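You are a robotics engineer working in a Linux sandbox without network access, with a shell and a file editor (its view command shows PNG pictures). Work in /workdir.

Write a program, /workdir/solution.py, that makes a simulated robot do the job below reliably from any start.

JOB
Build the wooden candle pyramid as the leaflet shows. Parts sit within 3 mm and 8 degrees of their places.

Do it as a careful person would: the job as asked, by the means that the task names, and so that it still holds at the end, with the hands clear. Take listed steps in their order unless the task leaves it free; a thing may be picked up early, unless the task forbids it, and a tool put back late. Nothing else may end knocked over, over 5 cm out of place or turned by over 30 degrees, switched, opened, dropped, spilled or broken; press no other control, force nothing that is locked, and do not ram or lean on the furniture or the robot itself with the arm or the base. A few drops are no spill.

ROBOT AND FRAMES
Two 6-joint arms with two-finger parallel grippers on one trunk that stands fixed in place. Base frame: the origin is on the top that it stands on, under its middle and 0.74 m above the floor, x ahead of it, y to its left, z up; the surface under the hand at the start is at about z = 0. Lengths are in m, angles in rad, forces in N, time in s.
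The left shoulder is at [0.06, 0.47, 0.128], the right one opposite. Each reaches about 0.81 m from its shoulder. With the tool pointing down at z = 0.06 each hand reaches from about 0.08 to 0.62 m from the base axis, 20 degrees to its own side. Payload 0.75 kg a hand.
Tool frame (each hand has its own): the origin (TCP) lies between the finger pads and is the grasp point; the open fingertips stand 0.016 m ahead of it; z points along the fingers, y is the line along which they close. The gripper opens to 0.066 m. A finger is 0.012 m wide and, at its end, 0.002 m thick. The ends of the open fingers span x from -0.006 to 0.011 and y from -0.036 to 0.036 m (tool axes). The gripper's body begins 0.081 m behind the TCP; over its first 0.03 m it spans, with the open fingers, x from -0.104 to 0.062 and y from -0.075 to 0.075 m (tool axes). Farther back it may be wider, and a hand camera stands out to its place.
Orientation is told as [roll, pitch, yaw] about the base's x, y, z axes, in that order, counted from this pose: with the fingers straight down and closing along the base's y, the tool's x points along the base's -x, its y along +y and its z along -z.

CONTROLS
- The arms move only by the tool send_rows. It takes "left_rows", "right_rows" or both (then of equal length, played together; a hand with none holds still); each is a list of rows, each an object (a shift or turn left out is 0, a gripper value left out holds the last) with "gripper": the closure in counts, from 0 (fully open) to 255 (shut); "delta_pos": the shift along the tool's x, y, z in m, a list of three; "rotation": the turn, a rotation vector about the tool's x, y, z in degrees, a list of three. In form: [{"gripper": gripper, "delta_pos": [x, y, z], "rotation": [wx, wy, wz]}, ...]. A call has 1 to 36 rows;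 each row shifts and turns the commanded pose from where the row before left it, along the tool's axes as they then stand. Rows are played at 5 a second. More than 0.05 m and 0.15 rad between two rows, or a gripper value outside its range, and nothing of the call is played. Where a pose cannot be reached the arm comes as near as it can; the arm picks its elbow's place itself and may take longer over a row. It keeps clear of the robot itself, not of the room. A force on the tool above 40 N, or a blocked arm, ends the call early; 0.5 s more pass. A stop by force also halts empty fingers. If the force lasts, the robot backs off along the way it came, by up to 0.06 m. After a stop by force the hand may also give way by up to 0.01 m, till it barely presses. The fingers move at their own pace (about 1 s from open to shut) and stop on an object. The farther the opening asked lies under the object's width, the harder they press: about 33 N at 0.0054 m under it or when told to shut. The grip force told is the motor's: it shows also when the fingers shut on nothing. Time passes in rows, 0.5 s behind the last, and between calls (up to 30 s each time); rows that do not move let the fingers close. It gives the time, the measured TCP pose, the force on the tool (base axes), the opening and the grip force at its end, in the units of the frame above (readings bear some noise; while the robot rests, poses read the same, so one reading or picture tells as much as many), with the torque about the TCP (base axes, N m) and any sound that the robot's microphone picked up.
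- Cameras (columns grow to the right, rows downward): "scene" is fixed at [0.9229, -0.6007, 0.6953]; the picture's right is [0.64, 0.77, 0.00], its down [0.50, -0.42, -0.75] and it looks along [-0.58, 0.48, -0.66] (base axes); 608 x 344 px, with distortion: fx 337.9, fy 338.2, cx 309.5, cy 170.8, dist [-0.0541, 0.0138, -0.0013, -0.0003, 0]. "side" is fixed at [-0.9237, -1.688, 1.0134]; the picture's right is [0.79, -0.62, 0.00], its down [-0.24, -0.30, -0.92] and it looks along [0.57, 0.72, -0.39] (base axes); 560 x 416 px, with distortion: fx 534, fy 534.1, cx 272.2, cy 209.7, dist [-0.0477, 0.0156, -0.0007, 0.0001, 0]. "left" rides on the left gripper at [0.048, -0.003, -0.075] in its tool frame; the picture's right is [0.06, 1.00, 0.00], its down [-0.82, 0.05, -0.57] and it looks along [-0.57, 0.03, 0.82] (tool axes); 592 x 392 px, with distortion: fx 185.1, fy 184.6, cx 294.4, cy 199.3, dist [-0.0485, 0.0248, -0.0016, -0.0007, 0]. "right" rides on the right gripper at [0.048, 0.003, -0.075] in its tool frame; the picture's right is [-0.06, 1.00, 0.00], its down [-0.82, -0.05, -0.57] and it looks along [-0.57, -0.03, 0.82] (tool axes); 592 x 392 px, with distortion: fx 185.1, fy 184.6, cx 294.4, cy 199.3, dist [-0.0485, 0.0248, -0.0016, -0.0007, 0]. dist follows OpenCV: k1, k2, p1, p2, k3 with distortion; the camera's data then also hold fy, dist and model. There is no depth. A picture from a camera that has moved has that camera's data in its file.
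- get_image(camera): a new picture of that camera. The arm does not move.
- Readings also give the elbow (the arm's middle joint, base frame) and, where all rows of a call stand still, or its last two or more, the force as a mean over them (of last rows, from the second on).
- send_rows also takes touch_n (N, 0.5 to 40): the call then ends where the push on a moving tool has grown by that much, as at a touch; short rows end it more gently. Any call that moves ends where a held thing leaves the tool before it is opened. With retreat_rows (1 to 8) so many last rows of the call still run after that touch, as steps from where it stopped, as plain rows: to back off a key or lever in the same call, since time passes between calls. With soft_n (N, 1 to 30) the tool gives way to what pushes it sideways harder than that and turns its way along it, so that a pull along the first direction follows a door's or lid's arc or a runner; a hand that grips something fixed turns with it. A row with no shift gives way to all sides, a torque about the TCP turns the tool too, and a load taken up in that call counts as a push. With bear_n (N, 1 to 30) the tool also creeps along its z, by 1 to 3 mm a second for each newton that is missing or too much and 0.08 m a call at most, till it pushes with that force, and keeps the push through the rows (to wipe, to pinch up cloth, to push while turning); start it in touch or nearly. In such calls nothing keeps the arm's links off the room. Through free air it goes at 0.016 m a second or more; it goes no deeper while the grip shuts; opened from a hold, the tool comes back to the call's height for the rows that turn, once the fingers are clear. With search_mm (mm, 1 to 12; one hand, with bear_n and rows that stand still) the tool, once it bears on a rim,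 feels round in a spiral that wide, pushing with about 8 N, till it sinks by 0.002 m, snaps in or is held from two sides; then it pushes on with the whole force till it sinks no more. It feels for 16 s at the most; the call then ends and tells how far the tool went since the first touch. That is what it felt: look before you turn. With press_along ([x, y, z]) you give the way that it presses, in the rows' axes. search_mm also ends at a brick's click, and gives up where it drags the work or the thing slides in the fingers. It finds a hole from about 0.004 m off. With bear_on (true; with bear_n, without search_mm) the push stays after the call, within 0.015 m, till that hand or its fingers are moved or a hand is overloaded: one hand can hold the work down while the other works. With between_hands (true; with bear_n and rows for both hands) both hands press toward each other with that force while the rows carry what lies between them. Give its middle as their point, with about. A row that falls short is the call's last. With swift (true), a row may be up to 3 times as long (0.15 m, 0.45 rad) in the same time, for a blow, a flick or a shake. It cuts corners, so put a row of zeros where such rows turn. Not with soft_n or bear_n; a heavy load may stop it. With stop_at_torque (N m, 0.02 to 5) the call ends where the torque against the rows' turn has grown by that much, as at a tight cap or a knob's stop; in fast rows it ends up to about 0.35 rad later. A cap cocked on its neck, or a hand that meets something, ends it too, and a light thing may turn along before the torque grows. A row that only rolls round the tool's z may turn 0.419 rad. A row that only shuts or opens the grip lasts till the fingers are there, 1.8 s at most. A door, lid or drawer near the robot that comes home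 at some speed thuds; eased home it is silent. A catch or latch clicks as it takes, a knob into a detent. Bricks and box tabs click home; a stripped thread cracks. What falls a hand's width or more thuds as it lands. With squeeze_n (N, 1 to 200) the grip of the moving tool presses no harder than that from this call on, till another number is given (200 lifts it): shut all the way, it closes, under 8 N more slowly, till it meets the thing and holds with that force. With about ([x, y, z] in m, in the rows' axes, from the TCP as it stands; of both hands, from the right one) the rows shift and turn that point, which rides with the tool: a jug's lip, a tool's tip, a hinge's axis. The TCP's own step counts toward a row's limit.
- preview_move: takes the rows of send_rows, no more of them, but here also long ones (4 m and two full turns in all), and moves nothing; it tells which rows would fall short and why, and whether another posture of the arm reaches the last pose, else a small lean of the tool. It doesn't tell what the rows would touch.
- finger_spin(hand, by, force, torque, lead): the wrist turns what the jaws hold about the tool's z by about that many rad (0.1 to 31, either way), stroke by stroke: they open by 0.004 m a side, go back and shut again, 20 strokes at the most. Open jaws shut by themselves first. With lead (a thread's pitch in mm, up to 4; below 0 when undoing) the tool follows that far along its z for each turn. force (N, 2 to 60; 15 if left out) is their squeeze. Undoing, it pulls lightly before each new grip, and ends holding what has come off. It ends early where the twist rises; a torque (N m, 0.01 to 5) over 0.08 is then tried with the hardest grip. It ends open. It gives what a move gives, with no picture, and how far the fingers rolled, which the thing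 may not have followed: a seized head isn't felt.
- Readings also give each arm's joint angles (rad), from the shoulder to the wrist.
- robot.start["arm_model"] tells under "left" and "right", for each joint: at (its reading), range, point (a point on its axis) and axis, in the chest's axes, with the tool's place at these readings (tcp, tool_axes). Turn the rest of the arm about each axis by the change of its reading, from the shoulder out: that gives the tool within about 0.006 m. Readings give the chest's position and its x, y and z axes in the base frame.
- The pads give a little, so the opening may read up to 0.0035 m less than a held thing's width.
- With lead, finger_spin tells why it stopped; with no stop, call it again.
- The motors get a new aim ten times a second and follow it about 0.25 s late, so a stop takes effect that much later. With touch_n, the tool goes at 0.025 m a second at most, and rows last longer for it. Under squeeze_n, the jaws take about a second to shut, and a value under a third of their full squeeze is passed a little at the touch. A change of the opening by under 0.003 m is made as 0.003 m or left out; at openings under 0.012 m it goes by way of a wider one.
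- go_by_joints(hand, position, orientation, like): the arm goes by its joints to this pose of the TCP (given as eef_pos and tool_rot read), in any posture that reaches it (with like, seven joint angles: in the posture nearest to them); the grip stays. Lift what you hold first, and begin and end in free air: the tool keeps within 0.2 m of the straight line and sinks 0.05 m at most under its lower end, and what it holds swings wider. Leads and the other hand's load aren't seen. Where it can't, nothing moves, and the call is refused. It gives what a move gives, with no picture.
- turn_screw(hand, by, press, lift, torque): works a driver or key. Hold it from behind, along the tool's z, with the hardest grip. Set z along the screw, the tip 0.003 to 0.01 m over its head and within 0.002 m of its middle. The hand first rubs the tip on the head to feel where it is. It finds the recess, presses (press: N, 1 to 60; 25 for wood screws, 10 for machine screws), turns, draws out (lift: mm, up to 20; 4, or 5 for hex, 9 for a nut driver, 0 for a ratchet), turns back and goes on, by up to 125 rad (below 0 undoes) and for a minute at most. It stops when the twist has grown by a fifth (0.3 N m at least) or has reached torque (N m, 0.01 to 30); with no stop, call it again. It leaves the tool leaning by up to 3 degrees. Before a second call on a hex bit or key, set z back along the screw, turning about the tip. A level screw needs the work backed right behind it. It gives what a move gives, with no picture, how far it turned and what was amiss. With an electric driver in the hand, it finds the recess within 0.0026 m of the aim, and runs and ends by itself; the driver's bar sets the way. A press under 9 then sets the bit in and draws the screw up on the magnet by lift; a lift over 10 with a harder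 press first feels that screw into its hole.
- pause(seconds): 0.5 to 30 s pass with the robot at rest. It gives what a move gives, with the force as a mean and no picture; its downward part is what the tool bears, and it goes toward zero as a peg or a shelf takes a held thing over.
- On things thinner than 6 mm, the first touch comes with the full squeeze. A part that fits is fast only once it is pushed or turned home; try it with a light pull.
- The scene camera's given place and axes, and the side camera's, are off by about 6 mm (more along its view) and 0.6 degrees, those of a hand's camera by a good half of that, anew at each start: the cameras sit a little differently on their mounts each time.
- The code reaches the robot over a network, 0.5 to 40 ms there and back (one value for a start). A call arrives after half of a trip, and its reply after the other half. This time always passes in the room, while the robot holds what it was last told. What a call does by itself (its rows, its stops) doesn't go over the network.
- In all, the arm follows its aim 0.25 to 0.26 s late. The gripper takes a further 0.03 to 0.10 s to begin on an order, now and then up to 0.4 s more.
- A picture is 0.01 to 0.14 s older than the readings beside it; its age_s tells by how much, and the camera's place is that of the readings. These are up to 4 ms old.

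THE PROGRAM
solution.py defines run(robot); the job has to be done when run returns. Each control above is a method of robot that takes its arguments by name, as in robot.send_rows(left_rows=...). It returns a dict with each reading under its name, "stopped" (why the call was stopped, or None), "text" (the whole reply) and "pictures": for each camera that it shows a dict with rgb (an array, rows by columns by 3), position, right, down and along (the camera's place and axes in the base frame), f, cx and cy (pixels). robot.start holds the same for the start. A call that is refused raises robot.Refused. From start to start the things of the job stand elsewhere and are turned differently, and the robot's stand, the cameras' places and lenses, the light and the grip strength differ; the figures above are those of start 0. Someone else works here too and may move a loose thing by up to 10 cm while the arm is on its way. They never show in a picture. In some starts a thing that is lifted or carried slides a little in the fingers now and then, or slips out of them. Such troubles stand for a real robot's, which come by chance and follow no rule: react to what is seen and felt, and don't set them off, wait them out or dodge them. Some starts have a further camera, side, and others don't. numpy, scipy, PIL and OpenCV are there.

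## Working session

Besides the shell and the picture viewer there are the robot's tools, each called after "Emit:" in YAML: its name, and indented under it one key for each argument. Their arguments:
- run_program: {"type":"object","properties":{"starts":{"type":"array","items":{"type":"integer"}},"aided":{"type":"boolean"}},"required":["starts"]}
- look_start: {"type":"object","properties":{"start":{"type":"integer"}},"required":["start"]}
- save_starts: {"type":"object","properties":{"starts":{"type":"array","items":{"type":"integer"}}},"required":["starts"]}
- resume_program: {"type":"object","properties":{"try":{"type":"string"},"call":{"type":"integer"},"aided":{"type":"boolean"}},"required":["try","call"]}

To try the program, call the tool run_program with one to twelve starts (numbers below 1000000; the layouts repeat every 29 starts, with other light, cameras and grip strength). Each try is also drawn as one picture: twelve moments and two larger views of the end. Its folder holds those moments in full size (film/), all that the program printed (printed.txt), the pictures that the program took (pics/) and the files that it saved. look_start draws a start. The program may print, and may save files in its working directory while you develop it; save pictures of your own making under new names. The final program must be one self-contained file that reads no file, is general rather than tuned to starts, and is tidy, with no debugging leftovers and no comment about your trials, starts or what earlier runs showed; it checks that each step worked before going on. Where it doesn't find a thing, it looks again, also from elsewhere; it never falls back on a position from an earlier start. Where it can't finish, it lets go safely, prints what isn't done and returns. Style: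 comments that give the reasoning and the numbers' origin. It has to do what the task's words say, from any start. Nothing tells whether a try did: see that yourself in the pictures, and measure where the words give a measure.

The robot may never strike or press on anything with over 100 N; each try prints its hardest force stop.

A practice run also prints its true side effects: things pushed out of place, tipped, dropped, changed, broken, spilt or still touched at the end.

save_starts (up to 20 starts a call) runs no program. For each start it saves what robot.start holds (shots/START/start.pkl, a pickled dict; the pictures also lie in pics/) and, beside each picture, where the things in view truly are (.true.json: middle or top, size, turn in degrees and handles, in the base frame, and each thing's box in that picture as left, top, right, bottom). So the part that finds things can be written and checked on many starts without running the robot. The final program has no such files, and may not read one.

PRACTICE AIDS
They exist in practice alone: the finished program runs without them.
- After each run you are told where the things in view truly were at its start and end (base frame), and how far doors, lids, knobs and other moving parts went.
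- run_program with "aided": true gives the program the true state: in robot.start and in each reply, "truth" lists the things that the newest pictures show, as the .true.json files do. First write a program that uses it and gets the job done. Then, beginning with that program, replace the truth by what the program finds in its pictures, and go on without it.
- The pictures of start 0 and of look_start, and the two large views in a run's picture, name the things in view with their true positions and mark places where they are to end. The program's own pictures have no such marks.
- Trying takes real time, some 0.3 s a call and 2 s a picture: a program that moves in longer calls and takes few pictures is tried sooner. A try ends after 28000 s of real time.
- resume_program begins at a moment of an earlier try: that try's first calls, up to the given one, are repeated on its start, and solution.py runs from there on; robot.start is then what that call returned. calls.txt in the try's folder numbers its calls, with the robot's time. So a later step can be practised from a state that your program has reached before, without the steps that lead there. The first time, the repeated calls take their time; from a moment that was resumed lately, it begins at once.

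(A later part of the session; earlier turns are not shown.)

```bash
cd /workdir && cat src/20_vision.py src/30_arm.py
```

```text
# ---------------------------------------------------------------------------- seeing

TABLE_COLOUR = np.array([110.0, 150.0, 122.0])  # pictures are balanced so that the green top has this colour
RANDOM = np.random.default_rng(0)


def cross_matrix(p):
    return np.cross(np.eye(3), p)


def spread(frame, mm, degrees):
    """Turns standard normal numbers into small motions of a body: with these deviations along and about the
    axes of `frame`, which is given in the body's axes."""
    R, p = frame[:3, :3], frame[:3, 3]
    sizes = np.r_[np.broadcast_to(mm, 3) * MM, np.broadcast_to(degrees, 3) * DEG]
    return np.block([[R, cross_matrix(p) @ R], [np.zeros((3, 3)), R]]) * sizes


def upright_spread(T, mm, degrees, about=(0, 0, 0)):
    """The same with the base frame's axes, for a body at T, turning about a point of the body."""
    return spread(pose(about, T[:3, :3].T), mm, degrees)


class View:
    """What a hand's camera sees at the joints q, from the pose C, and what stands in its way. Without a
    picture it serves to judge a viewpoint."""

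    def __init__(self, arm, q, bodies, picture=None):
        self.arm, self.q, self.bodies, self.mate = arm, q, bodies, None
        data = arm.robot.start["pictures"][arm.side] if picture is None else picture
        self.f, self.c = np.array([data["f"], data["fy"]]), np.array([data["cx"], data["cy"]])
        self.lens, self.size = np.array(data["dist"], float), np.array(np.shape(data["rgb"])[1::-1])
        if picture is not None:
            self.rgb = np.array(picture["rgb"], np.uint8)
            some = self.rgb[:220:4, ::4].reshape(-1, 3).astype(float)  # the fingers fill the rest
            green = some[(some[:, 1] > 1.06 * some[:, 0]) & (some[:, 1] > some[:, 2]) & (some[:, 1] > 45)]
            if len(green) > 600:
                arm.gain = TABLE_COLOUR / np.median(green, 0)
            self.gain = arm.gain.astype(np.float32)
        self.C = self.expected = arm.camera(q)
        # A calibrated arm's error at the work, 0.12 m before the camera.
        self.spread = spread(shift(z=0.12), 0.6, 0.2)
        other = arm.other
        self.other_hand = other.hand()
        self.near_screens = [(shape, inv(arm.eye) @ shift(y=s * arm.gap / 2)) for s, shape in FINGERS]
        self.far_screens = [(shape, shift(y=s * other.gap / 2)) for s, shape in FINGERS] + [(PALM, np.eye(4))]

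    @property
    @functools.lru_cache(6)
    def image(self):
        return self.rgb * self.gain

    @property
    def hand(self):
        return self.C @ inv(self.arm.eye)

    def seen(self, body):
        """The body's pose in the camera's frame."""
        if body.holder is self.arm:
            return inv(self.arm.eye) @ body.own
        if body.holder:
            return inv(self.C) @ (self.mate.hand if self.mate else self.other_hand) @ body.own
        return inv(self.C) @ body.place

    def project(self, P):
        x, y = (P[..., i] / np.maximum(P[..., 2], 1e-4) for i in (0, 1))
        k1, k2, p1, p2, _ = self.lens
        r2 = np.minimum(x * x + y * y, 4)
        radial = 1 + r2 * (k1 + r2 * k2)
        return np.stack([x * radial + 2 * p1 * x * y + p2 * (r2 + 2 * x * x),
                         y * radial + p1 * (r2 + 2 * y * y) + 2 * p2 * x * y], -1) * self.f + self.c

    def covers(self, P, uv):
        """Within the picture, less its far corners, where the lens model no longer holds."""
        return (P[:, 2] > 0.02) & (np.hypot(P[:, 0], P[:, 1]) < 1.35 * P[:, 2]) & ((uv > 4) & (uv < self.size - 5)).all(1)

    def unhidden(self, P, bodies):
        other = inv(self.C) @ (self.mate.hand if self.mate else self.other_hand)
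        screens = [(b.shape, self.seen(b)) for b in bodies] + [(shape, other @ T) for shape, T in self.far_screens]
        free = np.ones(len(P), bool)
        for shape, T in self.near_screens + screens:
            T = inv(T)
            free[free] = ~shape.hides(T[:3, 3], apply(T, P[free]))
        return free

    def edges(self, bodies, screens=None):
        """For each body the edge points that should show: body point, pixel, normal in the picture (outward
        on outlines), whether it is an outline, and a weight."""
        parts = []
        for k, body in enumerate(bodies):
            T = self.seen(body)
            points, tangents, outward, outline = body.shape.edges(inv(T)[:3, 3])
            parts.append(np.c_[points, apply(T, points), tangents @ T[:3, :3].T, outward @ T[:3, :3].T, outline, np.full(len(points), k)])
        rows = np.vstack(parts)
        rows = rows[self.covers(rows[:, 3:6], self.project(rows[:, 3:6]))]
        screens = self.bodies if screens is None else screens
        rows = rows[self.unhidden(rows[:, 3:6], list(bodies) + [b for b in screens if b not in bodies])]
        P = rows[:, 3:6]
        uv = self.project(P)
        along = self.project(P + Shape.STEP * MM * rows[:, 6:9]) - uv
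        normal = unit(along[:, ::-1] * [-1, 1])
        normal *= np.where(((self.project(P + 1e-4 * rows[:, 9:12]) - uv) * normal).sum(1) < 0, -1, 1)[:, None]
        weight = np.minimum(np.linalg.norm(along, axis=1) / 3, 1)  # points closer than 3 px tell the same
        i, j = cKDTree(uv).query_pairs(3.6, output_type="ndarray").T
        across = np.abs(((uv[j] - uv[i]) * normal[i]).sum(1))
        blurred = (across > 0.7) & (across < 2.6) & (np.abs((normal[i] * normal[j]).sum(1)) > 0.8)
        weight[np.union1d(i[blurred], j[blurred])] *= 0.2  # edges this close run together in the picture
        return [(rows[m, :3], uv[m], normal[m], rows[m, 12] > 0, weight[m]) for m in rows[:, 13] == np.arange(len(bodies))[:, None]]

    def sample(self, image, uv, how=cv2.INTER_LINEAR):
        uv = uv.astype(np.float32)
        return cv2.remap(image, uv[..., 0], uv[..., 1], how, borderMode=cv2.BORDER_REPLICATE)

    def steps(self, uv, normal, reach):
        """The four strongest colour steps across each edge point: their offsets (px) and strengths."""
        offsets = np.arange(-reach - 1.5, reach + 1.51, 0.5)
        line = uv[:, None] + offsets[:, None] * normal[:, None]
        profile = sum(self.sample(self.image, line + k * normal[:, None, ::-1] * [-1, 1], cv2.INTER_CUBIC) for k in (-1, 0, 1)) / 3
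        slope = np.sqrt(((profile[:, 2:] - profile[:, :-2]) ** 2).mean(2))
        a, b, c = slope[:, :-2], slope[:, 1:-1], slope[:, 2:]
        strength = np.where((b > a) & (b >= c), b, 0)
        at = offsets[2:-2] + 0.25 * (a - c) / np.minimum(a - 2 * b + c, -1e-6)
        order = np.argsort(-strength, axis=1)[:, :4]
        return np.take_along_axis(at, order, 1), np.take_along_axis(strength, order, 1)

    @functools.lru_cache(5)
    def directions(self):
        """Per pixel: the edges' doubled direction, which averages out in clutter."""
        smooth = cv2.GaussianBlur(self.image, (0, 0), 0.9)
        gx, gy = cv2.Sobel(smooth, -1, 1, 0) / 8, cv2.Sobel(smooth, -1, 0, 1) / 8
        xx, xy, yy = (gx * gx).sum(2), (gx * gy).sum(2), (gy * gy).sum(2)
        return np.dstack([xx - yy, 2 * xy]) / (xx + yy + 120)[..., None]

    @functools.lru_cache(15)
    def field(self, colour, blur):
        """The edges' directions and the likeness to a colour, blurred."""
        edges = cv2.GaussianBlur(self.directions(), (0, 0), blur) * np.float32(np.hypot(1, blur / 1.5))
        return np.dstack([edges, cv2.GaussianBlur(self.likeness(colour), (0, 0), blur)])

    @functools.lru_cache(5)
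    def likeness(self, colour):
        return likeness(colour, cv2.GaussianBlur(self.image, (0, 0), 0.7))

    def open_to(self, bodies, hands=True):
        """Per pixel: 1 where neither a hand nor one of these bodies stands in the picture."""
        mask = np.ones(self.size[::-1], np.uint8)
        other = inv(self.C) @ self.other_hand
        screens = self.near_screens + [(shape, other @ T) for shape, T in self.far_screens]
        screens += [(shape, inv(self.C) @ T) for shape, T in FIXTURES]
        for shape, T in screens * hands + [(b.shape, self.seen(b)) for b in bodies]:
            for piece in shape.pieces:
                P = apply(T, piece)
                P = P[(P[:, 2] > 0.005) & (np.hypot(P[:, 0], P[:, 1]) < 2.5 * P[:, 2])]
                if len(P) > 2:
                    cv2.fillConvexPoly(mask, cv2.convexHull(np.round(self.project(P)).astype(np.int32)), 0)
        return cv2.erode(mask, np.ones((3, 3)))


def above(x, limit, width):
    return np.clip(0.5 + 0.5 * (x - limit) / width, 0, 1)


def likeness(colour, image):
    """How well each pixel suits a colour, 0 to 1. The limits lie between the clusters of the parts' pixels,
    in log ratios of the channels, which shadows hardly change."""
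    r, g, b = np.log(np.moveaxis(image, -1, 0) + 12)
    warm, yellow, light = r - g, g - b, (r + g + b) / 3
    wood = above(warm, -0.17, 0.05) * above(-warm, -0.42, 0.08) * above(-yellow, -0.75, 0.1) * above(light, 4.15, 0.2)
    return {"black": lambda: above(-g, -4.2, 0.25),
            "table": lambda: above(-warm, 0.17, 0.05) * above(yellow, 0.08, 0.04),
            "green": lambda: above(yellow - warm, 0.72, 0.12) * above(-warm, 0.3, 0.1),
            "red": lambda: above(warm - 0.5 * yellow, 0.24, 0.1),
            "yellow": lambda: above(yellow - warm, 0.54, 0.1) * above(warm, -0.14, 0.06) * above(yellow, 0.5, 0.1),
            "white": lambda: wood * above(-yellow, -0.25, 0.05) * above(-warm, -0.04, 0.05) * above(light, 4.6, 0.2),
            "grey": lambda: above(warm, -0.14, 0.05) * above(-warm, -0.06, 0.05) * above(-yellow, -0.28, 0.06),
            "pale": lambda: wood * above(yellow - 2 * warm, 0.2, 0.09) * above(yellow, 0.15, 0.05),
            "birch": lambda: wood * above(-warm, -0.13, 0.13),
            "brown": lambda: wood * above(2 * warm - yellow, -0.14, 0.09),
            "wood": lambda: wood * above(yellow + warm, 0.14, 0.06)}[colour]()


def search(views, body, motions, starts=None, count=700):
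    """Random search for a body about its pose, or about each of several, with normal numbers put through
    `motions`. It narrows in from a blurred picture to a sharp one and returns the best score."""
    results = []
    for start in [body.own] if starts is None else starts:
        body.own = start
        sights, size = [], 1.0
        for view in views:
            (points, uv, normal, outline, weight), = view.edges([body])
            if len(points) > 5:
                some = RANDOM.choice(len(points), min(len(points), 110), replace=False, p=weight / weight.sum())
                T = view.seen(body)
                sights.append((view, T, points[some], normal[some], outline[some], weight.sum() ** 0.5))
                moved = view.project(apply(T @ motion(RANDOM.normal(size=(20, 6)) @ motions.T), points[some]))
                size = max(size, np.median(np.abs(moved - uv[some])) * 1.5)
        best, scale, top = np.zeros((1, 6)), 1.0, -1.0
        while sights and scale * size > 0.45:
            blur = 5.0 if scale * size > 12 else 2.5 if scale * size > 4 else 1.0
            n = count if scale == 1 else count // 3
            tries = np.vstack([best, best[RANDOM.integers(len(best), size=n)] + scale * RANDOM.normal(size=(n, 6))])
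            moves, score = motion(tries @ motions.T), -0.004 * (tries ** 2).sum(1)
            for view, T, points, normal, outline, share in sights:
                uv, field = view.project(apply(T @ moves, points)), view.field(COLOURS[body.kind], blur)
                value = view.sample(field, uv)
                value = (value[..., 0] * (normal[:, 0] ** 2 - normal[:, 1] ** 2) + value[..., 1] * 2 * normal[:, 0] * normal[:, 1]).mean(1)
                if outline.any():
                    across = normal[outline] * (1 + blur)
                    inner, outer = (view.sample(field, uv[:, outline] + s * across)[..., 2].mean(1) for s in (-1, 1))
                    value += 0.6 * inner - 0.3 * outer
                score += value * share / sum(s[-1] for s in sights)
            order = np.argsort(-score)
            best, top, scale = tries[order[:6]], score[order[0]], scale * 0.4
        results.append((top, start @ motion(motions @ best[0])))
    results.sort(key=lambda r: -r[0])
    body.own = results[0][1]
    return results


WIDE_FIT = (10, 4.0), (5, 2.0), (3, 1.2), (3, 0.9)


def fit(views, free, stages=WIDE_FIT[1:]):
    """Fit bodies and cameras to the edges in the pictures.

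    free maps each body to its spread about its present pose, or to (pose, spread). Each stage gives how far
    edges are sought and their scale in px. Returns for each body the share of its edges that were found and
    their number; view.firmness tells how well each camera is pinned down."""
    bodies = list(free)
    priors = [p if isinstance(p, tuple) else (b.own, p) for b, p in free.items()] + [(v.expected, v.spread) for v in views]
    slot = {item: np.arange(6 * k, 6 * k + 6) for k, item in enumerate(bodies + list(views))}
    weights = [np.linalg.inv(S @ S.T) for _, S in priors]
    for reach, scale in stages:
        matches = [(view, body, points, uv, normal, weight, *view.steps(uv, normal, reach))
                   for view in views for body, (points, uv, normal, _, weight) in zip(bodies, view.edges(bodies)) if len(points) > 2]
        for _ in range(3):
            A, b = np.zeros((6 * len(slot), 6 * len(slot))), np.zeros(6 * len(slot))
            found = {body: np.zeros(2) for body in bodies}
            for view in views:
                view.firmness = np.zeros((6, 6))
            for view, body, points, uv, normal, weight, offsets, strength in matches:
                T = view.seen(body)
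                P = apply(T, points)
                miss = offsets - ((view.project(P) - uv) * normal).sum(1)[:, None]
                trust = strength ** 2 / (strength ** 2 + 100) / (1 + (miss / scale) ** 2) ** 2
                pick = np.arange(len(P)), (trust * strength ** 0.3).argmax(1)
                miss, trust = miss[pick], trust[pick] * weight
                found[body] += trust.sum(), weight.sum()
                g = normal * view.f / P[:, 2:]
                g = np.c_[g, -(g * P[:, :2]).sum(1) / P[:, 2]]  # px of miss per m in the camera's frame

                def lever(frame):
                    g_there = g @ frame[:3, :3]
                    return np.c_[g_there, np.cross(apply(inv(frame), P), g_there)]

                columns = {link: lever(view.seen(link)) for link in body.chain if link in slot}
                if body.holder is not view.arm:
                    columns[view] = -lever(np.eye(4))
                    view.firmness += columns[view].T @ (columns[view] * trust[:, None]) / scale ** 2
                    if body.holder and view.mate in slot:
                        columns[view.mate] = lever(inv(view.C) @ view.mate.C)
                J, at = np.hstack(list(columns.values())), np.concatenate([slot[item] for item in columns])
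                A[np.ix_(at, at)] += J.T @ (J * trust[:, None]) / scale ** 2
                b[at] += J.T @ (trust * miss) / scale ** 2
            now = [body.own for body in bodies] + [view.C for view in views]
            for at, T, (T0, _), W in zip(slot.values(), now, priors, weights):
                A[np.ix_(at, at)] += W
                b[at] -= W @ change(T0, T)
            moves = motion(np.linalg.solve(A, b).reshape(-1, 6))
            for body, move in zip(bodies, moves):
                body.own = body.own @ move
            for view, move in zip(views, moves[len(bodies):]):
                view.C = view.C @ move
    return {body: (hit / max(total, 1), total) for body, (hit, total) in found.items()}


# ---------------------------------------------------------------------------- arms

# Link lengths and joint ranges from robot.start["arm_model"]; the ranges keep a margin, and the
# wrist stays bent one way, so that each pose has a single posture.
SHOULDER, UPPER, FORE, HAND = np.array([0.06, 0.47, 0.128]), np.array([0.05955, 0.0, 0.3]), 0.3, 0.1997
LOWEST = np.array([-3.0, -1.7, 0.45, -2.6, 0.22, -2.95])
HIGHEST = np.array([3.0, 1.15, 2.95, 2.6, 2.1, 2.95])
WIDEST, EMPTY = 66 * MM, 0.6 * MM  # the fingers wide open, and shut on nothing (a blade reads 1.4 mm)
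PAD_GIVE = 4.5 * MM  # the opening reads up to 3.5 mm under a held thing's width; 1 mm more for the width's own error
FINGERS_DOWN = np.diag([-1.0, 1.0, -1.0, 1.0])  # the tool at roll = pitch = yaw = 0
# The hand cameras on their mounts as the task tells them (shift, rotation vector).
MOUNTS = {"left": motion([0.048, -0.0029, -0.0747, -0.4901, -0.4620, 1.4593]),
          "right": motion([0.048, 0.0029, -0.0747, -0.4688, -0.4981, 1.5739])}


def outreach(q):
    """How far the wrist is beyond the 50 mm round the shoulder's upright axis, where the arm would whip round."""
    return UPPER[0] * np.cos(q[..., 1]) + UPPER[2] * np.sin(q[..., 1]) + FORE * np.sin(q[..., 1] + q[..., 2]) - 50 * MM


class Arm:
    """One arm: its kinematics, what is known of their errors, and its motion.

    Joint vectors q are always in terms of the readings. hand(q) is where the fingers then truly are."""

    def __init__(self, robot, side):
        self.robot, self.side = robot, side
        self.sign = 1.0 if side == "left" else -1.0
        self.shoulder = SHOULDER * [1, self.sign, 1]
        self.eye = MOUNTS[side]     # the camera in the fingers' frame
        self.local = np.eye(4)      # what the last look showed of the error that remains at this place
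        self.other = None
        self.held, self.width = None, 0.0  # the body in its fingers, and how wide it is there
        self.gain = np.ones(3)      # colour balance of its camera
        self.failures = []          # hand poses at which the present step has gone wrong
        self.trim = np.zeros(6)
        self.calibrate(np.zeros(18))
        self.read(robot.start)
        self.aim = self.q

    def frames(self, q):
        """Elbow, wrist and tool poses of the ideal arm."""
        elbow = pose(self.shoulder) @ turn(2, q[..., 0]) @ turn(1, q[..., 1]) @ pose(UPPER) @ turn(1, q[..., 2])
        wrist = elbow @ shift(z=FORE) @ turn(2, q[..., 3]) @ turn(1, q[..., 4])
        return elbow, wrist, wrist @ turn(2, q[..., 5]) @ shift(z=HAND)

    def tool(self, q):
        return self.frames(q)[2]

    def inverse(self, T):
        """Joints of the ideal arm for tool poses; NaN out of reach."""
        w = T[..., :3, 3] - HAND * T[..., :3, 2] - self.shoulder
        out, upper, rake = np.hypot(w[..., 0], w[..., 1]), np.linalg.norm(UPPER), np.arctan2(UPPER[0], UPPER[2])
        c = (out ** 2 + w[..., 2] ** 2 - upper ** 2 - FORE ** 2) / (2 * upper * FORE)
        bend = np.arccos(np.where(np.abs(c) <= 1, c, np.nan))
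        q0 = np.arctan2(w[..., 1], w[..., 0])
        q1 = np.arctan2(out, w[..., 2]) - np.arctan2(FORE * np.sin(bend), upper + FORE * c) - rake
        M = turn(1, -q1 - bend - rake) @ turn(2, -q0) @ T
        return np.stack([q0, q1, bend + rake, np.arctan2(M[..., 1, 2], M[..., 0, 2]),
                         np.arccos(np.clip(M[..., 2, 2], -1, 1)), np.arctan2(M[..., 2, 1], -M[..., 2, 0])], -1)

    def calibrate(self, errors):
        """errors: the joints' zeros, the seat of the arm's foot and the seat of the camera (6 each)."""
        self.errors, self.zeros = errors, errors[:6]
        self.foot = pose(self.shoulder) @ motion(errors[6:12]) @ pose(-self.shoulder)
        self.mount = self.eye @ motion(errors[12:])

    def camera(self, q):
        return self.foot @ self.tool(q + self.zeros) @ self.mount

    def hand(self, q=None):
        return self.local @ self.camera(self.q if q is None else q) @ inv(self.eye)

    def joints(self, H):
        """Readings at which the fingers are at the poses H; NaN where the arm can't get there."""
        q = self.inverse(inv(self.local @ self.foot) @ H @ (self.eye @ inv(self.mount))) - self.zeros
        return np.where((((q > LOWEST) & (q < HIGHEST)).all(-1) & (outreach(q) > 0))[..., None], q, np.nan)

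    def read(self, reply):
        R = Rotation.from_euler("xyz", reply[self.side + "_tool_rot"]).as_matrix()
        self.q = self.inverse(pose(reply[self.side + "_eef_pos"], R) @ FINGERS_DOWN)
        self.gap = reply[self.side + "_finger_gap"]
        self.force = np.array(reply[self.side + "_ft_force"])

    def order(self, q, way):
        """What to command so that the joints come to q, moving in the directions `way` (-1 to 1 each).

        Each joint sags under its load and sticks within a band of friction. Both were measured by stepping
        to and fro at many postures: in mrad, with the shoulder's load in N m from the links' weights."""
        elbow, wrist, tool = (np.einsum("...i,...i", T[..., :2, 3] - self.shoulder[:2], turn(2, q[..., 0])[..., :2, 0])
                              for T in self.frames(q))
        load = (7.6 * elbow + 8.5 * wrist + 4.0 * tool)[..., None]
        shoulder = np.eye(6)[1]
        sag = np.array([0, 1.5, 6.8, 0, 1.5, 0]) + 3.2 * load * shoulder
        band = np.array([2.3, 8.2, 7.2, 2.6, 3.6, 3.0]) + 1.6 * np.abs(load) * shoulder
        return q + (band * way - sag) * 1e-3 + self.trim

    def sync(self):
        """Make the robot's commanded pose a known one, the one that holds the arm where it is."""
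        self.trim = np.zeros(6)
        self.aim = self.order(self.q, 0)
        T = self.tool(self.aim) @ FINGERS_DOWN
        try:
            self.read(self.robot.go_by_joints(hand=self.side, position=T[:3, 3].tolist(),
                                              orientation=Rotation.from_matrix(T[:3, :3]).as_euler("xyz").tolist()))
        except self.robot.Refused:
            self.aim = self.q

    def solids(self):
        """The arm as an obstacle: shapes with their poses."""
        elbow, wrist, _ = (self.foot @ T for T in self.frames(self.q + self.zeros))
        upper = elbow @ turn(1, np.arctan2(UPPER[0], UPPER[2]) - self.q[2] - self.zeros[2]) @ shift(z=-FORE)
        H = self.hand()
        return [(LINK, upper), (LINK, elbow), (PALM, H)] + [(shape, H @ shift(y=s * self.gap / 2)) for s, shape in FINGERS]

    def send(self, aims, grip=None, **options):
        """Play joint aims as rows, and see that the robot played them all and that nothing fell."""
        for first in range(0, len(aims), 36):
            part = aims[first:first + 36]
            T = self.tool(np.vstack([self.aim, part]))
            rows = [{"delta_pos": d[:3].tolist(), "rotation": (d[3:] / DEG).tolist()} for d in change(T[:-1], T[1:])]
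            if grip is not None:
                rows[0]["gripper"] = grip
            try:
                reply = self.robot.send_rows(**{self.side + "_rows": rows}, **options)
            except self.robot.Refused as refusal:
                self.sync()
                raise Trouble(f"the {self.side} arm refused: {refusal}")
            self.aim, why = part[-1], reply["stopped"] or ""
            arms = [self, self.other]
            for arm in arms:
                arm.read(reply)
            fallen = [arm.held for arm in arms if arm.held and (arm.gap < EMPTY or "left the tool" in why and arm.side + " hand" in why)]
            if why or "out of reach" in reply["text"] or "would meet" in reply["text"] or fallen:
                for body in fallen:
                    body.attach()
                for arm in arms:
                    arm.sync()
                raise Lost(fallen[0]) if fallen else Trouble(f"the {self.side} arm was stopped")

    def follow(self, path, **options):
        """Move through these joints, one row each, and come to rest at the last."""
        steps = np.diff(np.vstack([self.q, path]), axis=0)
        way = np.clip((steps + np.vstack([steps[1:], steps[-1:]])) / 0.003, -1, 1)
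        aims = self.order(np.asarray(path), way)
        self.send(np.vstack([aims, aims[-1], self.order(path[-1], 0.5 * way[-1])]), **options)

    def swing(self, stops, **options):
        """Go from one joint vector to the next, at up to 0.035 m and 0.12 rad a row, easing into each."""
        path, here = [], self.q
        for q in stops:
            T = self.tool(np.linspace(here, q, 13))
            steps = change(T[:-1], T[1:])
            rows = 12 * max(np.linalg.norm(steps[:, :3], axis=1).max() / 0.035, np.linalg.norm(steps[:, 3:], axis=1).max() / 0.12)
            pace = np.r_[0.5, np.ones(int(rows)), 0.6, 0.3, 0.1]
            path += list(here + np.outer(np.cumsum(pace) / pace.sum(), q - here))
            here = q
        self.trim = np.zeros(6)
        self.follow(path, **options)

    def line(self, A, B, step):
        """Joints along the straight way from hand pose A to B, at most `step` apart; NaN where it can't be."""
        d = change(A, B)
        n = 1 + int(max(np.linalg.norm(d[:3]), 0.12 * np.linalg.norm(d[3:])) / step)
        return self.joints(A @ motion(np.outer(np.arange(1, n + 1) / n, d)))

    def glide(self, H, step=8 * MM, slack=7 * MM):
        """Go straight to H. In free air the hand ends within 4 mm of it, or twice that if the arm is stretched out;
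        `slack` short of it means that it is held up."""
        path, way = self.line(self.hand(), H, step), unit((H - self.hand())[:3, 3])
        if np.isnan(path).any():
            raise Trouble(f"the {self.side} arm can't reach")
        self.follow(path)
        miss = (H - self.hand())[:3, 3]
        if max(miss @ way, np.linalg.norm(miss) / 2) > slack:
            self.sync()
            raise Trouble(f"the {self.side} hand is held up")

    def settle(self, H, within=0.5 * MM, step=8 * MM):
        """Glide to H, then take up what friction leaves of the way."""
        self.glide(H, step)
        for _ in range(2):
            if np.linalg.norm(self.hand()[:3, 3] - H[:3, 3]) < within:
                break
            q = self.joints(H)
            self.trim = np.clip(self.trim + 0.4 * (q - self.q), -0.006, 0.006)
            self.follow([q])

    def grip(self, gap, rows=3, **options):
        """Open or shut the fingers where the arm stands; 0.262 mm a count."""
        self.send(np.tile(self.aim, (rows, 1)), grip=counts(gap), **options)


def counts(gap):
    return int(np.clip(round((WIDEST - gap) / 0.000261), 0, 255)) if gap > 0 else 255
```

```bash
cd /workdir && cat src/40_space.py src/45_calibrate.py
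```

```text
# ---------------------------------------------------------------------------- keeping clear

def spheres():
    """Spheres (centre, radius) on one finger and on the rest of the hand, finest at the fingertip."""
    finger = FINGERS[1][1].surface
    tip = finger[:, 2] > -12 * MM
    fine, coarse, palm = thinned(finger[tip], 4.5 * MM), thinned(finger[~tip], 13 * MM), thinned(PALM.surface, 26 * MM)
    return (np.vstack([np.c_[fine, np.zeros(len(fine))], np.c_[coarse, np.full(len(coarse), 2 * MM)]]),
            np.c_[palm, np.full(len(palm), 6 * MM)])


FINGER_SPHERES, PALM_SPHERES = spheres()
AMPLE = 30 * MM  # clearances are not told apart beyond this


def hand_spheres(gap):
    finger = FINGER_SPHERES + [0, min(gap, WIDEST) / 2, 0, 0]
    return np.vstack([finger, finger * [1, -1, 1, 1], PALM_SPHERES])


def ease(Q):
    """A cost for postures: it grows toward the joints' limits and is infinite out of reach."""
    margin = np.minimum(Q - LOWEST, HIGHEST - Q)
    return np.nan_to_num((0.1 / (margin + 0.1)).sum(-1) + 0.1 * np.abs(Q[..., 3]) + 0.05 * np.abs(Q[..., 5]), nan=np.inf)


def least_distance(points, radii, solids, table=True):
    """For each set of spheres (first axis), how near it comes to the solids or the table."""
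    best = np.minimum((points[..., 2] - radii).min(1), AMPLE) if table else np.full(len(points), AMPLE)
    low, high = points.min(1) - radii.max() - AMPLE, points.max(1) + radii.max() + AMPLE
    for shape, T in solids:
        box = apply(T, shape.corners)
        sets = np.flatnonzero(((low < box.max(0)) & (high > box.min(0))).all(1) & (best > 0))
        if len(sets):
            P = apply(inv(T), points[sets].reshape(-1, 3)).reshape(len(sets), -1, 3)
            beyond = np.maximum(shape.corners[0] - P, P - shape.corners[-1]).max(2) - radii
            i, j = np.nonzero(beyond < best[sets, None])
            np.minimum.at(best, sets[i], np.maximum(shape.distance(P[i, j]), beyond[i, j] + radii[j]) - radii[j])
    return best


class Field:
    """A distance function as a table over a box (its lowest and highest corner), AMPLE beyond."""

    CELL = 2 * MM

    def __init__(self, distance, low, high):
        self.low = low - AMPLE - self.CELL
        grid = np.stack(np.meshgrid(*map(np.arange, self.low, high + AMPLE + 2 * self.CELL, [self.CELL] * 3), indexing="ij"), -1)
        self.table = np.array([distance(slab.reshape(-1, 3)).reshape(slab.shape[:2]) for slab in grid], np.float32)

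    def __call__(self, P):
        cell = np.clip(((P - self.low) / self.CELL + 0.5).astype(np.int32), 0, np.array(self.table.shape) - 1)
        return self.table[cell[..., 0], cell[..., 1], cell[..., 2]]


PALM_FIELD = Field(PALM.distance, *PALM.corners[[0, -1]])
SHANK_FIELD = Field(lambda P: np.maximum(FINGERS[1][1].distance(P), P[:, 2] + 12 * MM), *FINGERS[1][1].corners[[0, -1]])
SLIM = {SHAPES[kind]: thinned(SHAPES[kind].skin, 7 * MM) for kind in FALLEN}


def slim_distance(H, gap, solids):
    """The parts are slim enough to pass between the spheres, so their points are measured against the hand too."""
    best, middle = np.full(len(H), AMPLE), (H @ shift(z=-0.11))[:, :3, 3]
    for shape, T in solids:
        if shape in SLIM:
            near = np.flatnonzero(np.linalg.norm(middle - apply(T, shape.middle), axis=1) < 0.135 + AMPLE + shape.radius)
            if len(near):
                P = apply(inv(H[near]) @ T, SLIM[shape])
                best[near] = np.minimum(best[near], PALM_FIELD(P).min(1) - MM)
                P[..., 1] = np.abs(P[..., 1]) - min(gap, WIDEST) / 2
                best[near] = np.minimum(best[near], SHANK_FIELD(P).min(1) - MM)
    return best


class Space:
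    """The two arms among the things on the table."""

    def __init__(self, robot):
        self.robot = robot
        self.arms = [Arm(robot, "left"), Arm(robot, "right")]
        self.arms[1].other, self.arms[0].other = self.arms
        self.bodies = []
        self.unseen = []  # solids that stand for whatever has not been looked at yet

    def solids(self, arm, skip=()):
        """What is in the arm's way; skip may name bodies and the other arm."""
        other = arm.other
        return (BARRIERS + self.unseen + ([] if other in skip else other.solids())
                + [(b.shape, b.place) for b in self.bodies if b.holder is not arm and b not in skip and b.holder not in skip])

    @staticmethod
    def room(H, gap, solids, table=True):
        """Clearance of a hand at work, where the fingertips need only a third of what the rest needs."""
        shape = hand_spheres(gap)
        tips = shape[:, 3] == 0
        return np.min([3 * least_distance(apply(H, shape[tips, :3]), shape[tips, 3], solids, table),
                       least_distance(apply(H, shape[~tips, :3]), shape[~tips, 3], solids, table), slim_distance(H, gap, solids)], 0)

    @staticmethod
    def elbow_room(arm, Q, solids):
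        """Clearance of the forearm, which is 40 mm in radius."""
        elbow, wrist, _ = (T[:, None, :3, 3] for T in arm.frames(Q + arm.zeros))
        return np.minimum(least_distance(elbow + np.linspace(0, 1, 9)[:, None] * (wrist - elbow), np.full(9, 40 * MM), solids), outreach(Q))

    def clearance(self, arm, Q, gap=None):
        """How near the arm, or what it holds, comes to anything at each of the joint vectors Q."""
        gap = arm.gap if gap is None else gap
        shape, H, solids = hand_spheres(gap), arm.hand(Q), self.solids(arm)
        best = np.min([slim_distance(H, gap, solids), least_distance(apply(H, shape[:, :3]), shape[:, 3], solids),
                       self.elbow_room(arm, Q, solids)], 0)
        if arm.held:  # the barriers are for the hand alone
            skin = SLIM[arm.held.shape]
            best = np.minimum(best, least_distance(apply(H @ arm.held.own, skin), np.zeros(len(skin)), FIXTURES + solids[len(BARRIERS):]))
        return best

    def route(self, arm, goal, gap=None, margin=15 * MM):
        """Joint stops from where the arm is to the goal, or None. The margin allows for the arm's lag; it
        shrinks toward ends that lie closer to something themselves."""
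        start = arm.q
        ends = arm.hand(np.array([start, goal]))[:, :3, 3]
        room = self.clearance(arm, np.array([start, goal]), gap)
        room -= 0.3 * np.abs(room) + 0.5 * MM

        def length(a, b):
            T = arm.tool(np.linspace(a, b, 5))
            steps = change(T[:-1], T[1:])
            return np.linalg.norm(steps[:, :3], axis=1).sum() + 0.12 * np.linalg.norm(steps[:, 3:], axis=1).sum()

        def free(a, b):
            Q = np.linspace(a, b, 2 + int(length(a, b) / 0.012))
            away = np.linalg.norm(arm.hand(Q)[:, None, :3, 3] - ends, axis=2)
            need = np.minimum((room + 0.2 * away).min(1), margin)
            return all((self.clearance(arm, Q[k::4], gap) > need[k::4]).all() for k in (2, 0, 1, 3) if len(Q[k::4]))

        def exits(q):
            """The joints themselves and those reached from them by rising or drawing back, nearest first."""
            H, found = arm.hand(q), [q]
            for far in (0.05, 0.1, 0.16, 0.24):
                inward = unit((arm.shoulder - H[:3, 3]) * [1, 1, 0])
                ways = np.array([UP, -H[:3, 2], unit(UP + inward), inward, *unit(UP + RANDOM.normal(size=(2, 3)))])
                found += [p for p in arm.joints(pose(far * ways) @ H) if np.isfinite(p).all() and free(q, p)]
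            return found

        if free(start, goal):
            return [goal]
        outs, ins = exits(start), exits(goal)
        pairs = sorted(((a, b) for a in outs for b in ins), key=lambda p: length(start, p[0]) + length(*p) + length(p[1], goal))
        ways = [[a, b] for a, b in pairs[1:25]]
        for a, b in pairs[:60:2]:  # by way of a folded posture, high above everything
            middle = (a + b) / 2
            middle[1:3] = RANDOM.uniform([-0.9, 0.9], [-0.1, 1.7])
            ways.append([a, middle, b])
        for way in ways + [[a, np.r_[a[0], -0.55, 1.5, a[3:]], np.r_[b[0], -0.55, 1.5, b[3:]], b] for a, b in pairs[::5]]:
            if all(free(a, b) for a, b in zip(way, way[1:])):
                return [q for q in way if q is not start and q is not goal] + [goal]
        # In a tight spot, trees of random steps grow from both ends until they meet.
        trees = [[start, q] for q in outs], [[goal, q] for q in ins]
        for tree, other in (trees, trees[::-1]) * 250:
            way = tree[RANDOM.integers(len(tree))]
            q = np.clip(way[-1] + RANDOM.normal(size=6) * 0.4 * 0.05 ** RANDOM.random(), LOWEST + 0.02, HIGHEST - 0.02)
            if free(way[-1], q):
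                tree.append(way + [q])
                rest = min(other, key=lambda way: np.linalg.norm(way[-1] - q))
                if free(q, rest[-1]):
                    way = (tree[-1] + rest[::-1])[::1 if tree is trees[0] else -1]
                    for a in way:  # cut out the detours
                        k = next(k for k, b in enumerate(way) if b is a)
                        del way[k + 1:next((j for j in range(len(way) - 1, k + 1, -1) if free(a, way[j])), k + 1)]
                    return way[1:]
        return None

    def travel(self, arm, goal, gap=None):
        """Go to these joints, opening or closing empty fingers to `gap` on the way. False if no way is free."""
        routes = (self.route(arm, goal, None if gap is None else max(gap, arm.gap), margin * MM) for margin in (15, 10, 7))
        stops = next(filter(None, routes), None) if np.isfinite(goal).all() else None
        if stops is None:
            return False
        arm.swing(stops, grip=None if gap is None else counts(gap))
        return True

    def look(self, arm):
        picture = self.robot.get_image(camera=arm.side)["pictures"][arm.side]
        return View(arm, arm.q, self.bodies, picture)
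# ---------------------------------------------------------------------------- calibration

def find_fingers(views):
    """Place a camera on its hand from the open fingers in its pictures."""
    arm, tips = views[0].arm, Body("tips", np.eye(4))
    tips.holder = arm
    for view in views:
        view.near_screens = []
    loose = spread(arm.eye, 4, 0.4)  # the task's error of a hand's camera
    search(views, tips, loose, [tips.own] * 12)  # a single search may settle on one finger alone
    fit(views, {tips: (np.eye(4), loose)}, WIDE_FIT)
    arm.eye = inv(tips.own) @ arm.eye
    arm.calibrate(arm.errors)


class Calibration:
    """Learns both arms' errors from pictures of the base, whose place on the table is learnt with them."""

    # Deviations of an arm's errors, set to give the 2 to 6 degrees and some millimetres that the task tells.
    ARM = np.r_[[0.03] * 6, [0.005] * 3, [0.005] * 3, [0.002] * 3, [0.002] * 3]

    def __init__(self, arms, base):
        self.arms, self.base, self.origin = arms, base, base.own
        self.sizes = np.r_[self.ARM, self.ARM, 0.05, 0.05, 0.5]
        self.x, self.cover = np.zeros(len(self.sizes)), np.eye(len(self.sizes))
        self.sights = []

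    def adopt(self, x):
        errors = x * self.sizes
        for k, arm in enumerate(self.arms):
            arm.calibrate(errors[18 * k:18 * k + 18])
        self.base.own = self.origin @ shift(*errors[36:38]) @ turn(2, errors[38])

    def slopes(self, measure):
        """A measure's value and its slopes by each unknown."""
        values = []
        for nudge in np.vstack([1e-4 * np.eye(len(self.x)), 0 * self.x]):
            self.adopt(self.x + nudge)
            values.append(measure())
        return values[-1], (np.array(values[:-1]) - values[-1]).T / 1e-4

    def misses(self):
        blocks = []
        for arm in self.arms:
            mine = [s for s in self.sights if s[0].arm is arm]
            if mine:
                views, seen, root = zip(*mine)
                miss = change(self.base.own @ np.array(seen), arm.camera(np.array([v.q for v in views])))
                blocks.append(np.einsum("kij,kj->ki", np.array(root), miss))
        return np.vstack(blocks).ravel()

    def solve(self):
        for _ in range(3):
            miss, J = self.slopes(self.misses)
            trust = np.repeat(1 / (1 + (miss.reshape(-1, 6) ** 2).mean(1) / 4), 6)  # a false fit must not drag the rest
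            self.cover = np.linalg.inv(J.T @ (J * trust[:, None]) + np.eye(len(self.x)))
            self.x = self.x - self.cover @ (J.T @ (trust * miss) + self.x)
        self.adopt(self.x)

    def add(self, view):
        """Find the base in this view, within what is still unknown, and learn from it."""
        arm, probe = view.arm, Body("base", self.base.own)
        view.C = arm.camera(view.q)
        _, J = self.slopes(lambda: change(probe.own, view.C @ inv(arm.camera(view.q)) @ self.base.own))
        doubt = np.linalg.cholesky(J @ self.cover @ J.T + np.diag([1e-6] * 3 + [3e-5] * 3))
        turned = np.linalg.norm(doubt[5]) > 0.2
        search([view], probe, doubt * ([[1]] * 5 + [[0.3 if turned else 1]]),
               [probe.own @ turn(2, k * 15 * DEG) for k in (range(-4, 4) if turned else (0, 0))])
        view.C = view.expected = self.base.own @ inv(probe.own) @ view.C
        usual, view.spread = view.spread, spread(shift(z=0.25), 10, 4)
        share, count = fit([view], {self.base: spread(np.eye(4), 0.001, 0.001)})[self.base]
        view.spread = usual
        if share < 0.35 or count < 80:
            return False
        # Edge errors run alike along an outline, and the arm's model itself is good to 0.3 mm and 1.5 mrad.
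        doubt = np.linalg.inv(view.firmness / 3 + np.eye(6)) + np.diag([0.3 * MM] * 3 + [0.0012] * 3) ** 2
        self.sights.append((view, inv(self.base.own) @ view.C, np.linalg.cholesky(np.linalg.inv(doubt)).T))
        self.solve()
        return True
```

```bash
cd /workdir && cat src/46_find.py
```

```text
# ---------------------------------------------------------------------------- finding things

class Map:
    """Pictures laid over one another as seen from above, on a grid over a region (x0, x1, y0, y1)."""

    CELL = 2.5 * MM

    def __init__(self, views, region):
        self.views, self.corner = views, np.array(region[::2])
        self.x, self.y = np.meshgrid(np.arange(*region[:2], self.CELL), np.arange(*region[2:], self.CELL), indexing="ij")
        self.sights = {}

    def cells(self, P):
        return tuple(np.clip(np.round((P[..., i] - self.corner[i]) / self.CELL), 0, self.x.shape[i] - 1).astype(int) for i in (0, 1))

    def lay(self, images, masks, z):
        """The mean of the images at height z, near and steep sights counting most."""
        if z not in self.sights:
            self.sights[z] = []
            for view in self.views:
                P = apply(inv(view.C), np.c_[self.x.ravel(), self.y.ravel(), np.full(self.x.size, z)])
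                far = np.linalg.norm(P, axis=1)
                cells = np.flatnonzero((far < 0.55) & (P[:, 2] > 0.55 * far))
                uv = view.project(P[cells])
                good = view.covers(P[cells], uv)
                u, v = np.round(uv[good]).astype(np.int32).T
                self.sights[z].append((cells[good].astype(np.int32), v * int(view.size[0]) + u,
                                       (abs(view.C[2, 3] - z) ** 3 / far[cells[good]] ** 6).astype(np.float16)))
        total, weights = np.zeros(self.x.size, np.float32), np.full(self.x.size, 1.0, np.float32)
        for (cells, pixels, weight), image, mask in zip(self.sights[z], images, masks):
            weight = weight.astype(np.float32) * mask.ravel()[pixels]
            total[cells] += weight * image.ravel()[pixels]
            weights[cells] += weight
        return (total / weights).reshape(self.x.shape)


TABLE = (-0.14, 0.74, -0.74, 0.68)  # holds the green top
PERIOD = dict(base=120, turntable=120, yoke=120, hub=60, rack=180, star=180, rail=360, vane=360, leaflet=360)  # symmetries, degrees


def resting(kind, up, raised=0.0):
    """The pose in which a part lies on the table with this direction of its own pointing up."""
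    R = Rotation.align_vectors([UP], [unit(np.array(up, float))])[0].as_matrix()
    middle = R @ SHAPES[kind].middle * (kind == "vane" or up[2] < 1)
    return pose((-middle[0], -middle[1], raised - (SHAPES[kind].surface @ R[2]).min()), R)


def rests(kind, fallen=False):
    """How a part may be found. Vanes lie on either side, stand in or across the rail, or lean on it."""
    if kind == "vane":
        usual = [resting(kind, up) for up in ((0.16, -0.98, 0.09), (0.18, 0.98, 0), (0.35, 0, 0.94), (-0.2, 0, 0.98))]
        usual.append(resting(kind, UP, 8 * MM))
    else:
        usual = [np.eye(4)]
    return usual + [resting(kind, up) for up in FALLEN.get(kind, ()) if fallen]


def stencil(points):
    """Per layer of 10 mm, the weights that compare a footprint with the 5 mm around it."""
    points = points[points[:, 2] < 55 * MM]
    half = int(np.abs(points[:, :2]).max() / Map.CELL) + 5
    layer = np.zeros((2 * half + 1, 2 * half + 1), np.uint8)
    i, j = np.round(points[:, :2] / Map.CELL).astype(int).T + half
    np.maximum.at(layer, (i, j), 1 + np.clip(points[:, 2] / (10 * MM), 0, 4).astype(np.uint8))
    layer = cv2.morphologyEx(layer, cv2.MORPH_CLOSE, np.ones((3, 3)))
    near, wide = (cv2.dilate(layer, cv2.getStructuringElement(cv2.MORPH_ELLIPSE, (k, k))) for k in (3, 7))
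    ring = wide * (near == 0)
    return {(10 * k - 5) * MM: ((layer == k) / np.count_nonzero(layer) - 0.8 * (ring == k) / np.count_nonzero(ring)).astype(np.float32)
            for k in np.unique(layer[layer > 0]).tolist()}


class Finder:
    """Finds things in a set of views: by colour and footprint in the map, then by their edges in the best views."""

    # Search score plus share of edges found: 1 to 2 on the right thing, about 0.5 on others, at worst 1.2.
    SURE, LIKELY, UNLIKELY = 1.35, 1.12, 0.7

    def __init__(self, views, region, known):
        self.views, self.map, self.known = views, Map(views, region), []
        self.masks = [view.open_to([]) for view in views]
        green = self.map.lay((view.likeness("table") for view in views), self.masks, 0.0) > 0.6
        cells = np.argwhere(cv2.morphologyEx(green.astype(np.uint8), cv2.MORPH_OPEN, np.ones((9, 9))))
        top = np.zeros(green.shape, np.uint8)
        if len(cells):
            cv2.fillConvexPoly(top, np.round(cv2.boxPoints(cv2.minAreaRect(cells[:, ::-1].astype(np.float32)))).astype(np.int32), 1)
        self.on_table = cv2.erode(top, np.ones((15, 15))) > 0
        self.relief = np.zeros(green.shape)  # how high the low things reach that a part may lie on
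        for body in known:
            self.accept(body)

    def accept(self, body):
        """Count a body as explained. The rail stays in the pictures, since vanes lie on it."""
        self.known.append(body)
        P = apply(body.place, body.shape.surface)
        P = P[P[:, 2] < 40 * MM]
        np.maximum.at(self.relief, self.map.cells(P), P[:, 2])
        self.relief = cv2.morphologyEx(self.relief, cv2.MORPH_CLOSE, np.ones((5, 5)))
        if body.kind != "rail":
            self.masks = [mask * view.open_to([body], hands=False) for mask, view in zip(self.masks, self.views)]

    def peaks(self, kind, rests, count):
        """The poses at which the part's footprint suits the map best."""
        layers, shape = {}, SHAPES[kind]
        images = [view.likeness(COLOURS[kind]).astype(np.float16) for view in self.views]
        step = min(15, np.degrees(8 * MM / shape.radius))
        poses = [turn(2, a * DEG) @ rest for rest in rests
                 for a in ((-4, 0, 4) if kind == "leaflet" else np.arange(0, 360 if lean(rest) > 0.05 else PERIOD.get(kind, 1), step))]
        best, which = np.full(self.map.x.shape, -1.0, np.float32), np.zeros(self.map.x.shape, int)
        for k, T in enumerate(poses):
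            score = 0
            for z, weights in stencil(apply(T, shape.surface)).items():
                if z not in layers:
                    layers[z] = self.map.lay(images, self.masks, z)
                score = score + cv2.filter2D(layers[z], -1, weights, borderType=cv2.BORDER_CONSTANT)
            which[score > best], best = k, np.maximum(best, score)
        best[~self.on_table] = -1
        while count and best.max() > 0.1:
            at, count = np.unravel_index(best.argmax(), best.shape), count - 1
            yield shift(self.map.x[at], self.map.y[at]) @ poses[which[at]]
            best[np.hypot(self.map.x - self.map.x[at], self.map.y - self.map.y[at]) < max(0.02, 0.6 * shape.radius)] = -1

    def colour_at(self, colour, points):
        """How well the pictures suit a colour at these points, summed over all that show them."""
        total = 0.0
        for view in self.views:
            P = apply(inv(view.C), points)
            uv = view.project(P)
            total += (view.covers(P, uv) * likeness(colour, view.sample(view.image, uv[None]))).sum()
        return total

    def plausible(self, body):
        """Whether a body rests on the table or on something known, and is inside of neither. A part also has to be
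        within an arm's reach and off the table's rim, which looks much like a thing that lies."""
        skin = apply(body.own, body.shape.skin)
        far = np.linalg.norm(np.abs(skin[:, :2].mean(0)) - SHOULDER[:2])
        if body.kind in FALLEN and (far > 0.67 or self.on_table[self.map.cells(skin)].mean() < 0.8):
            return False
        touching = np.max([(b.shape.distance(apply(inv(b.place), skin)) < 1.5 * MM).mean() for b in self.known] + [0])
        return touching < 0.3 and -4 * MM < skin[:, 2].min() < (np.inf if touching else 5 * MM)

    def best_views(self, body, count=5):
        """The views that show most of the body, nearest first."""
        worth = []
        for view, mask in zip(self.views, self.masks):
            P = apply(view.seen(body), body.shape.skin[::1 + len(body.shape.skin) // 40])
            uv = view.project(P)
            worth.append((view.covers(P, uv) * view.sample(mask, uv[None])[0]).mean() ** 2 / np.linalg.norm(P.mean(0)))
        return [self.views[k] for k in np.argsort(worth)[::-1][:count] if worth[k] > 0.3]

    def verify(self, kind, seeds):
        """Fit a part from the best of these poses. Returns how well it suits the pictures, and the body."""
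        body = Body(kind, seeds[0])
        views = self.best_views(body)
        if not views:
            return 0.0, body
        for view in views:
            view.bodies, view.C = self.known, view.expected
        search(views, body, looseness(body, 5, 8), seeds, 300)
        score = search(views, body, looseness(body, 2, 4), count=300)[0][0]
        return (score + fit(views, {body: looseness(body, 3, 5)})[body][0]) * self.plausible(body), body

    def seeds(self, kind, T):
        """T and the poses that have much the same footprint."""
        middle = pose(SHAPES[kind].middle)
        if kind == "vane":
            centre = T @ middle
            level = pose(centre[:3, 3] * [1, 1, 0]) @ turn(2, heading(T))
            return [T] + [level @ turn(2, way - heading(rest)) @ rest for rest in rests(kind) for way in (0, np.pi)]
        if lean(T) > 1:
            return [T, T @ middle @ turn(0, np.pi) @ inv(middle)]
        steps = {"rail": 180, "rack": 180, "base": 15, "turntable": 15, "hub": 15, "star": 30}.get(kind)
        return [T @ middle @ turn(2, a * DEG) @ inv(middle) for a in range(0, PERIOD[kind], steps)] if steps else [T]

    def tumbled(self, kind, T, count=30):
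        """Poses about T in which a part lies on whatever is under it: rolled at random about its long axis, then
        tipped until its middle is lowest."""
        shape = SHAPES[kind]
        skin, centre = SLIM[shape] - shape.middle, apply(T, shape.middle) * [1, 1, 0] + RANDOM.normal(size=(count, 1, 3)) * [5 * MM, 5 * MM, 0]
        poses = turn(2, np.pi * np.arange(count)) @ pose(R=T[:3, :3]) @ turn(0 if kind == "vane" else 2, RANDOM.uniform(-np.pi, np.pi, count))
        for step in (0.25, 0.2, 0.15, 0.1, 0.05):
            tips = RANDOM.normal(size=(12 * count, 6)) * [0, 0, 0, step, step, 0]
            tries = pose(centre) @ motion(tips).reshape(count, 12, 4, 4) @ pose(R=poses[:, None, :3, :3])
            P = apply(tries, skin)
            tries[..., 2, 3] = (self.relief[self.map.cells(P)] - P[..., 2]).max(2)
            poses = tries[np.arange(count), tries[..., 2, 3].argmin(1)]
        return list(poses @ pose(-shape.middle))

    def find(self, kind, count=1, fallen=False):
        """Up to `count` parts of a kind that are not known yet, and the places of doubtful ones, likeliest first."""
        found, others = [], []
        for T in self.peaks(kind, rests(kind, fallen), 2 * count + 8) if count else ():
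            score, body = self.verify(kind, self.seeds(kind, T))
            if (fallen or kind == "vane") and score < self.SURE:
                score, body = max((score, body), self.verify(kind, self.tumbled(kind, T)), key=lambda found: found[0])
            note('find', kind, score, body.place[:3, 3])
            if score < self.SURE:
                others.append((score, body))
                continue
            self.accept(body)
            found.append(body)
            if len(found) == count:
                return found, []
        doubts = []
        for score, body in sorted(others, key=lambda other: -other[0]):
            if score > self.LIKELY and len(found) < count and self.plausible(body):
                self.accept(body)
                found.append(body)
            elif score > self.UNLIKELY:
                doubts.append(apply(body.place, body.shape.middle))
        return found, doubts


def looseness(body, mm, degrees):
    """The spread of a body on the table: one that stands can only slide and turn."""
    if body.kind == "vane" or lean(body.own) > 0.1:
        return upright_spread(body.own, mm, degrees, body.shape.middle)
    degrees = min(degrees, np.degrees(2 * mm * MM / body.shape.radius))
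    return upright_spread(body.own, (mm, mm, 0.5), (0.3, 0.3, degrees if body.kind in PERIOD else 0.01))


SEEN = 0.25  # share of its edges found: 0.35 to 0.75 on a thing that is there, about 0.1 on one that isn't


def play(body, scale=1.0):
    """How far a body may be from where it is thought to be: in the fingers, in its seat, or on the table."""
    if body.holder:
        return spread(inv(body.own) @ PAD, (1.2, 0.25, 1.2), (0.7, 2, 0.7)) * scale
    yaw = min(4, np.degrees(3 * MM / body.shape.radius)) if body.kind in PERIOD else 0.01
    if body.parent:
        tilt = dict(turntable=0.4, yoke=0.4, vane=2).get(body.kind, 1)
        return spread(np.eye(4), 0.4, (tilt, tilt, 1.3 if body.kind == "vane" else yaw)) * scale
    if body.kind == "vane" or lean(body.own) > 0.1:
        return upright_spread(body.own, 2, 2, body.shape.middle) * scale
    return upright_spread(body.own, (2, 2, 1.5), (0.5, 0.5, yaw)) * scale


class Memory:
    """Keeps the poses of some bodies and cameras, to go back to them."""

    def __init__(self, bodies, views):
        self.bodies, self.views = {body: body.own for body in bodies}, {view: view.C for view in views}

    def restore(self):
        for body, own in self.bodies.items():
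            body.own = own
        for view, C in self.views.items():
            view.C = C


def overall(found, bodies):
    """The share of these bodies' edges that a fit found, and their number."""
    shares, numbers = np.array([found[body] for body in bodies]).T
    return shares @ numbers / max(numbers.sum(), 1), numbers.sum()


def refit(views, free, body, afresh=True):
    """Like fit, but one body, which may have slid, is also sought more widely if asked or if it shows badly."""
    start, found = body.own, fit(views, free)
    if afresh or found[body][0] < SEEN + 0.1:
        near, body.own = Memory(free, views), start
        search(views, body, play(body, 3.5))
        again = fit(views, free)
        if again[body][0] > found[body][0] + 0.05:
            return again
        near.restore()
    return found


def fit_turned(views, free, wheel, span):
    """Like fit, but from all turns of a wheel within `span` degrees either way; the one that shows most edges stays."""
    start, results = Memory(free, views), []
    for degrees in range(-span, span + 1, 6):
        start.restore()
        wheel.own = wheel.own @ turn(2, degrees * DEG)
        found = fit(views, free)
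        results.append((overall(found, free)[0] - 1e-4 * abs(degrees), found, Memory(free, views)))
    _, found, best = max(results, key=lambda result: result[0])
    best.restore()
    return found
```

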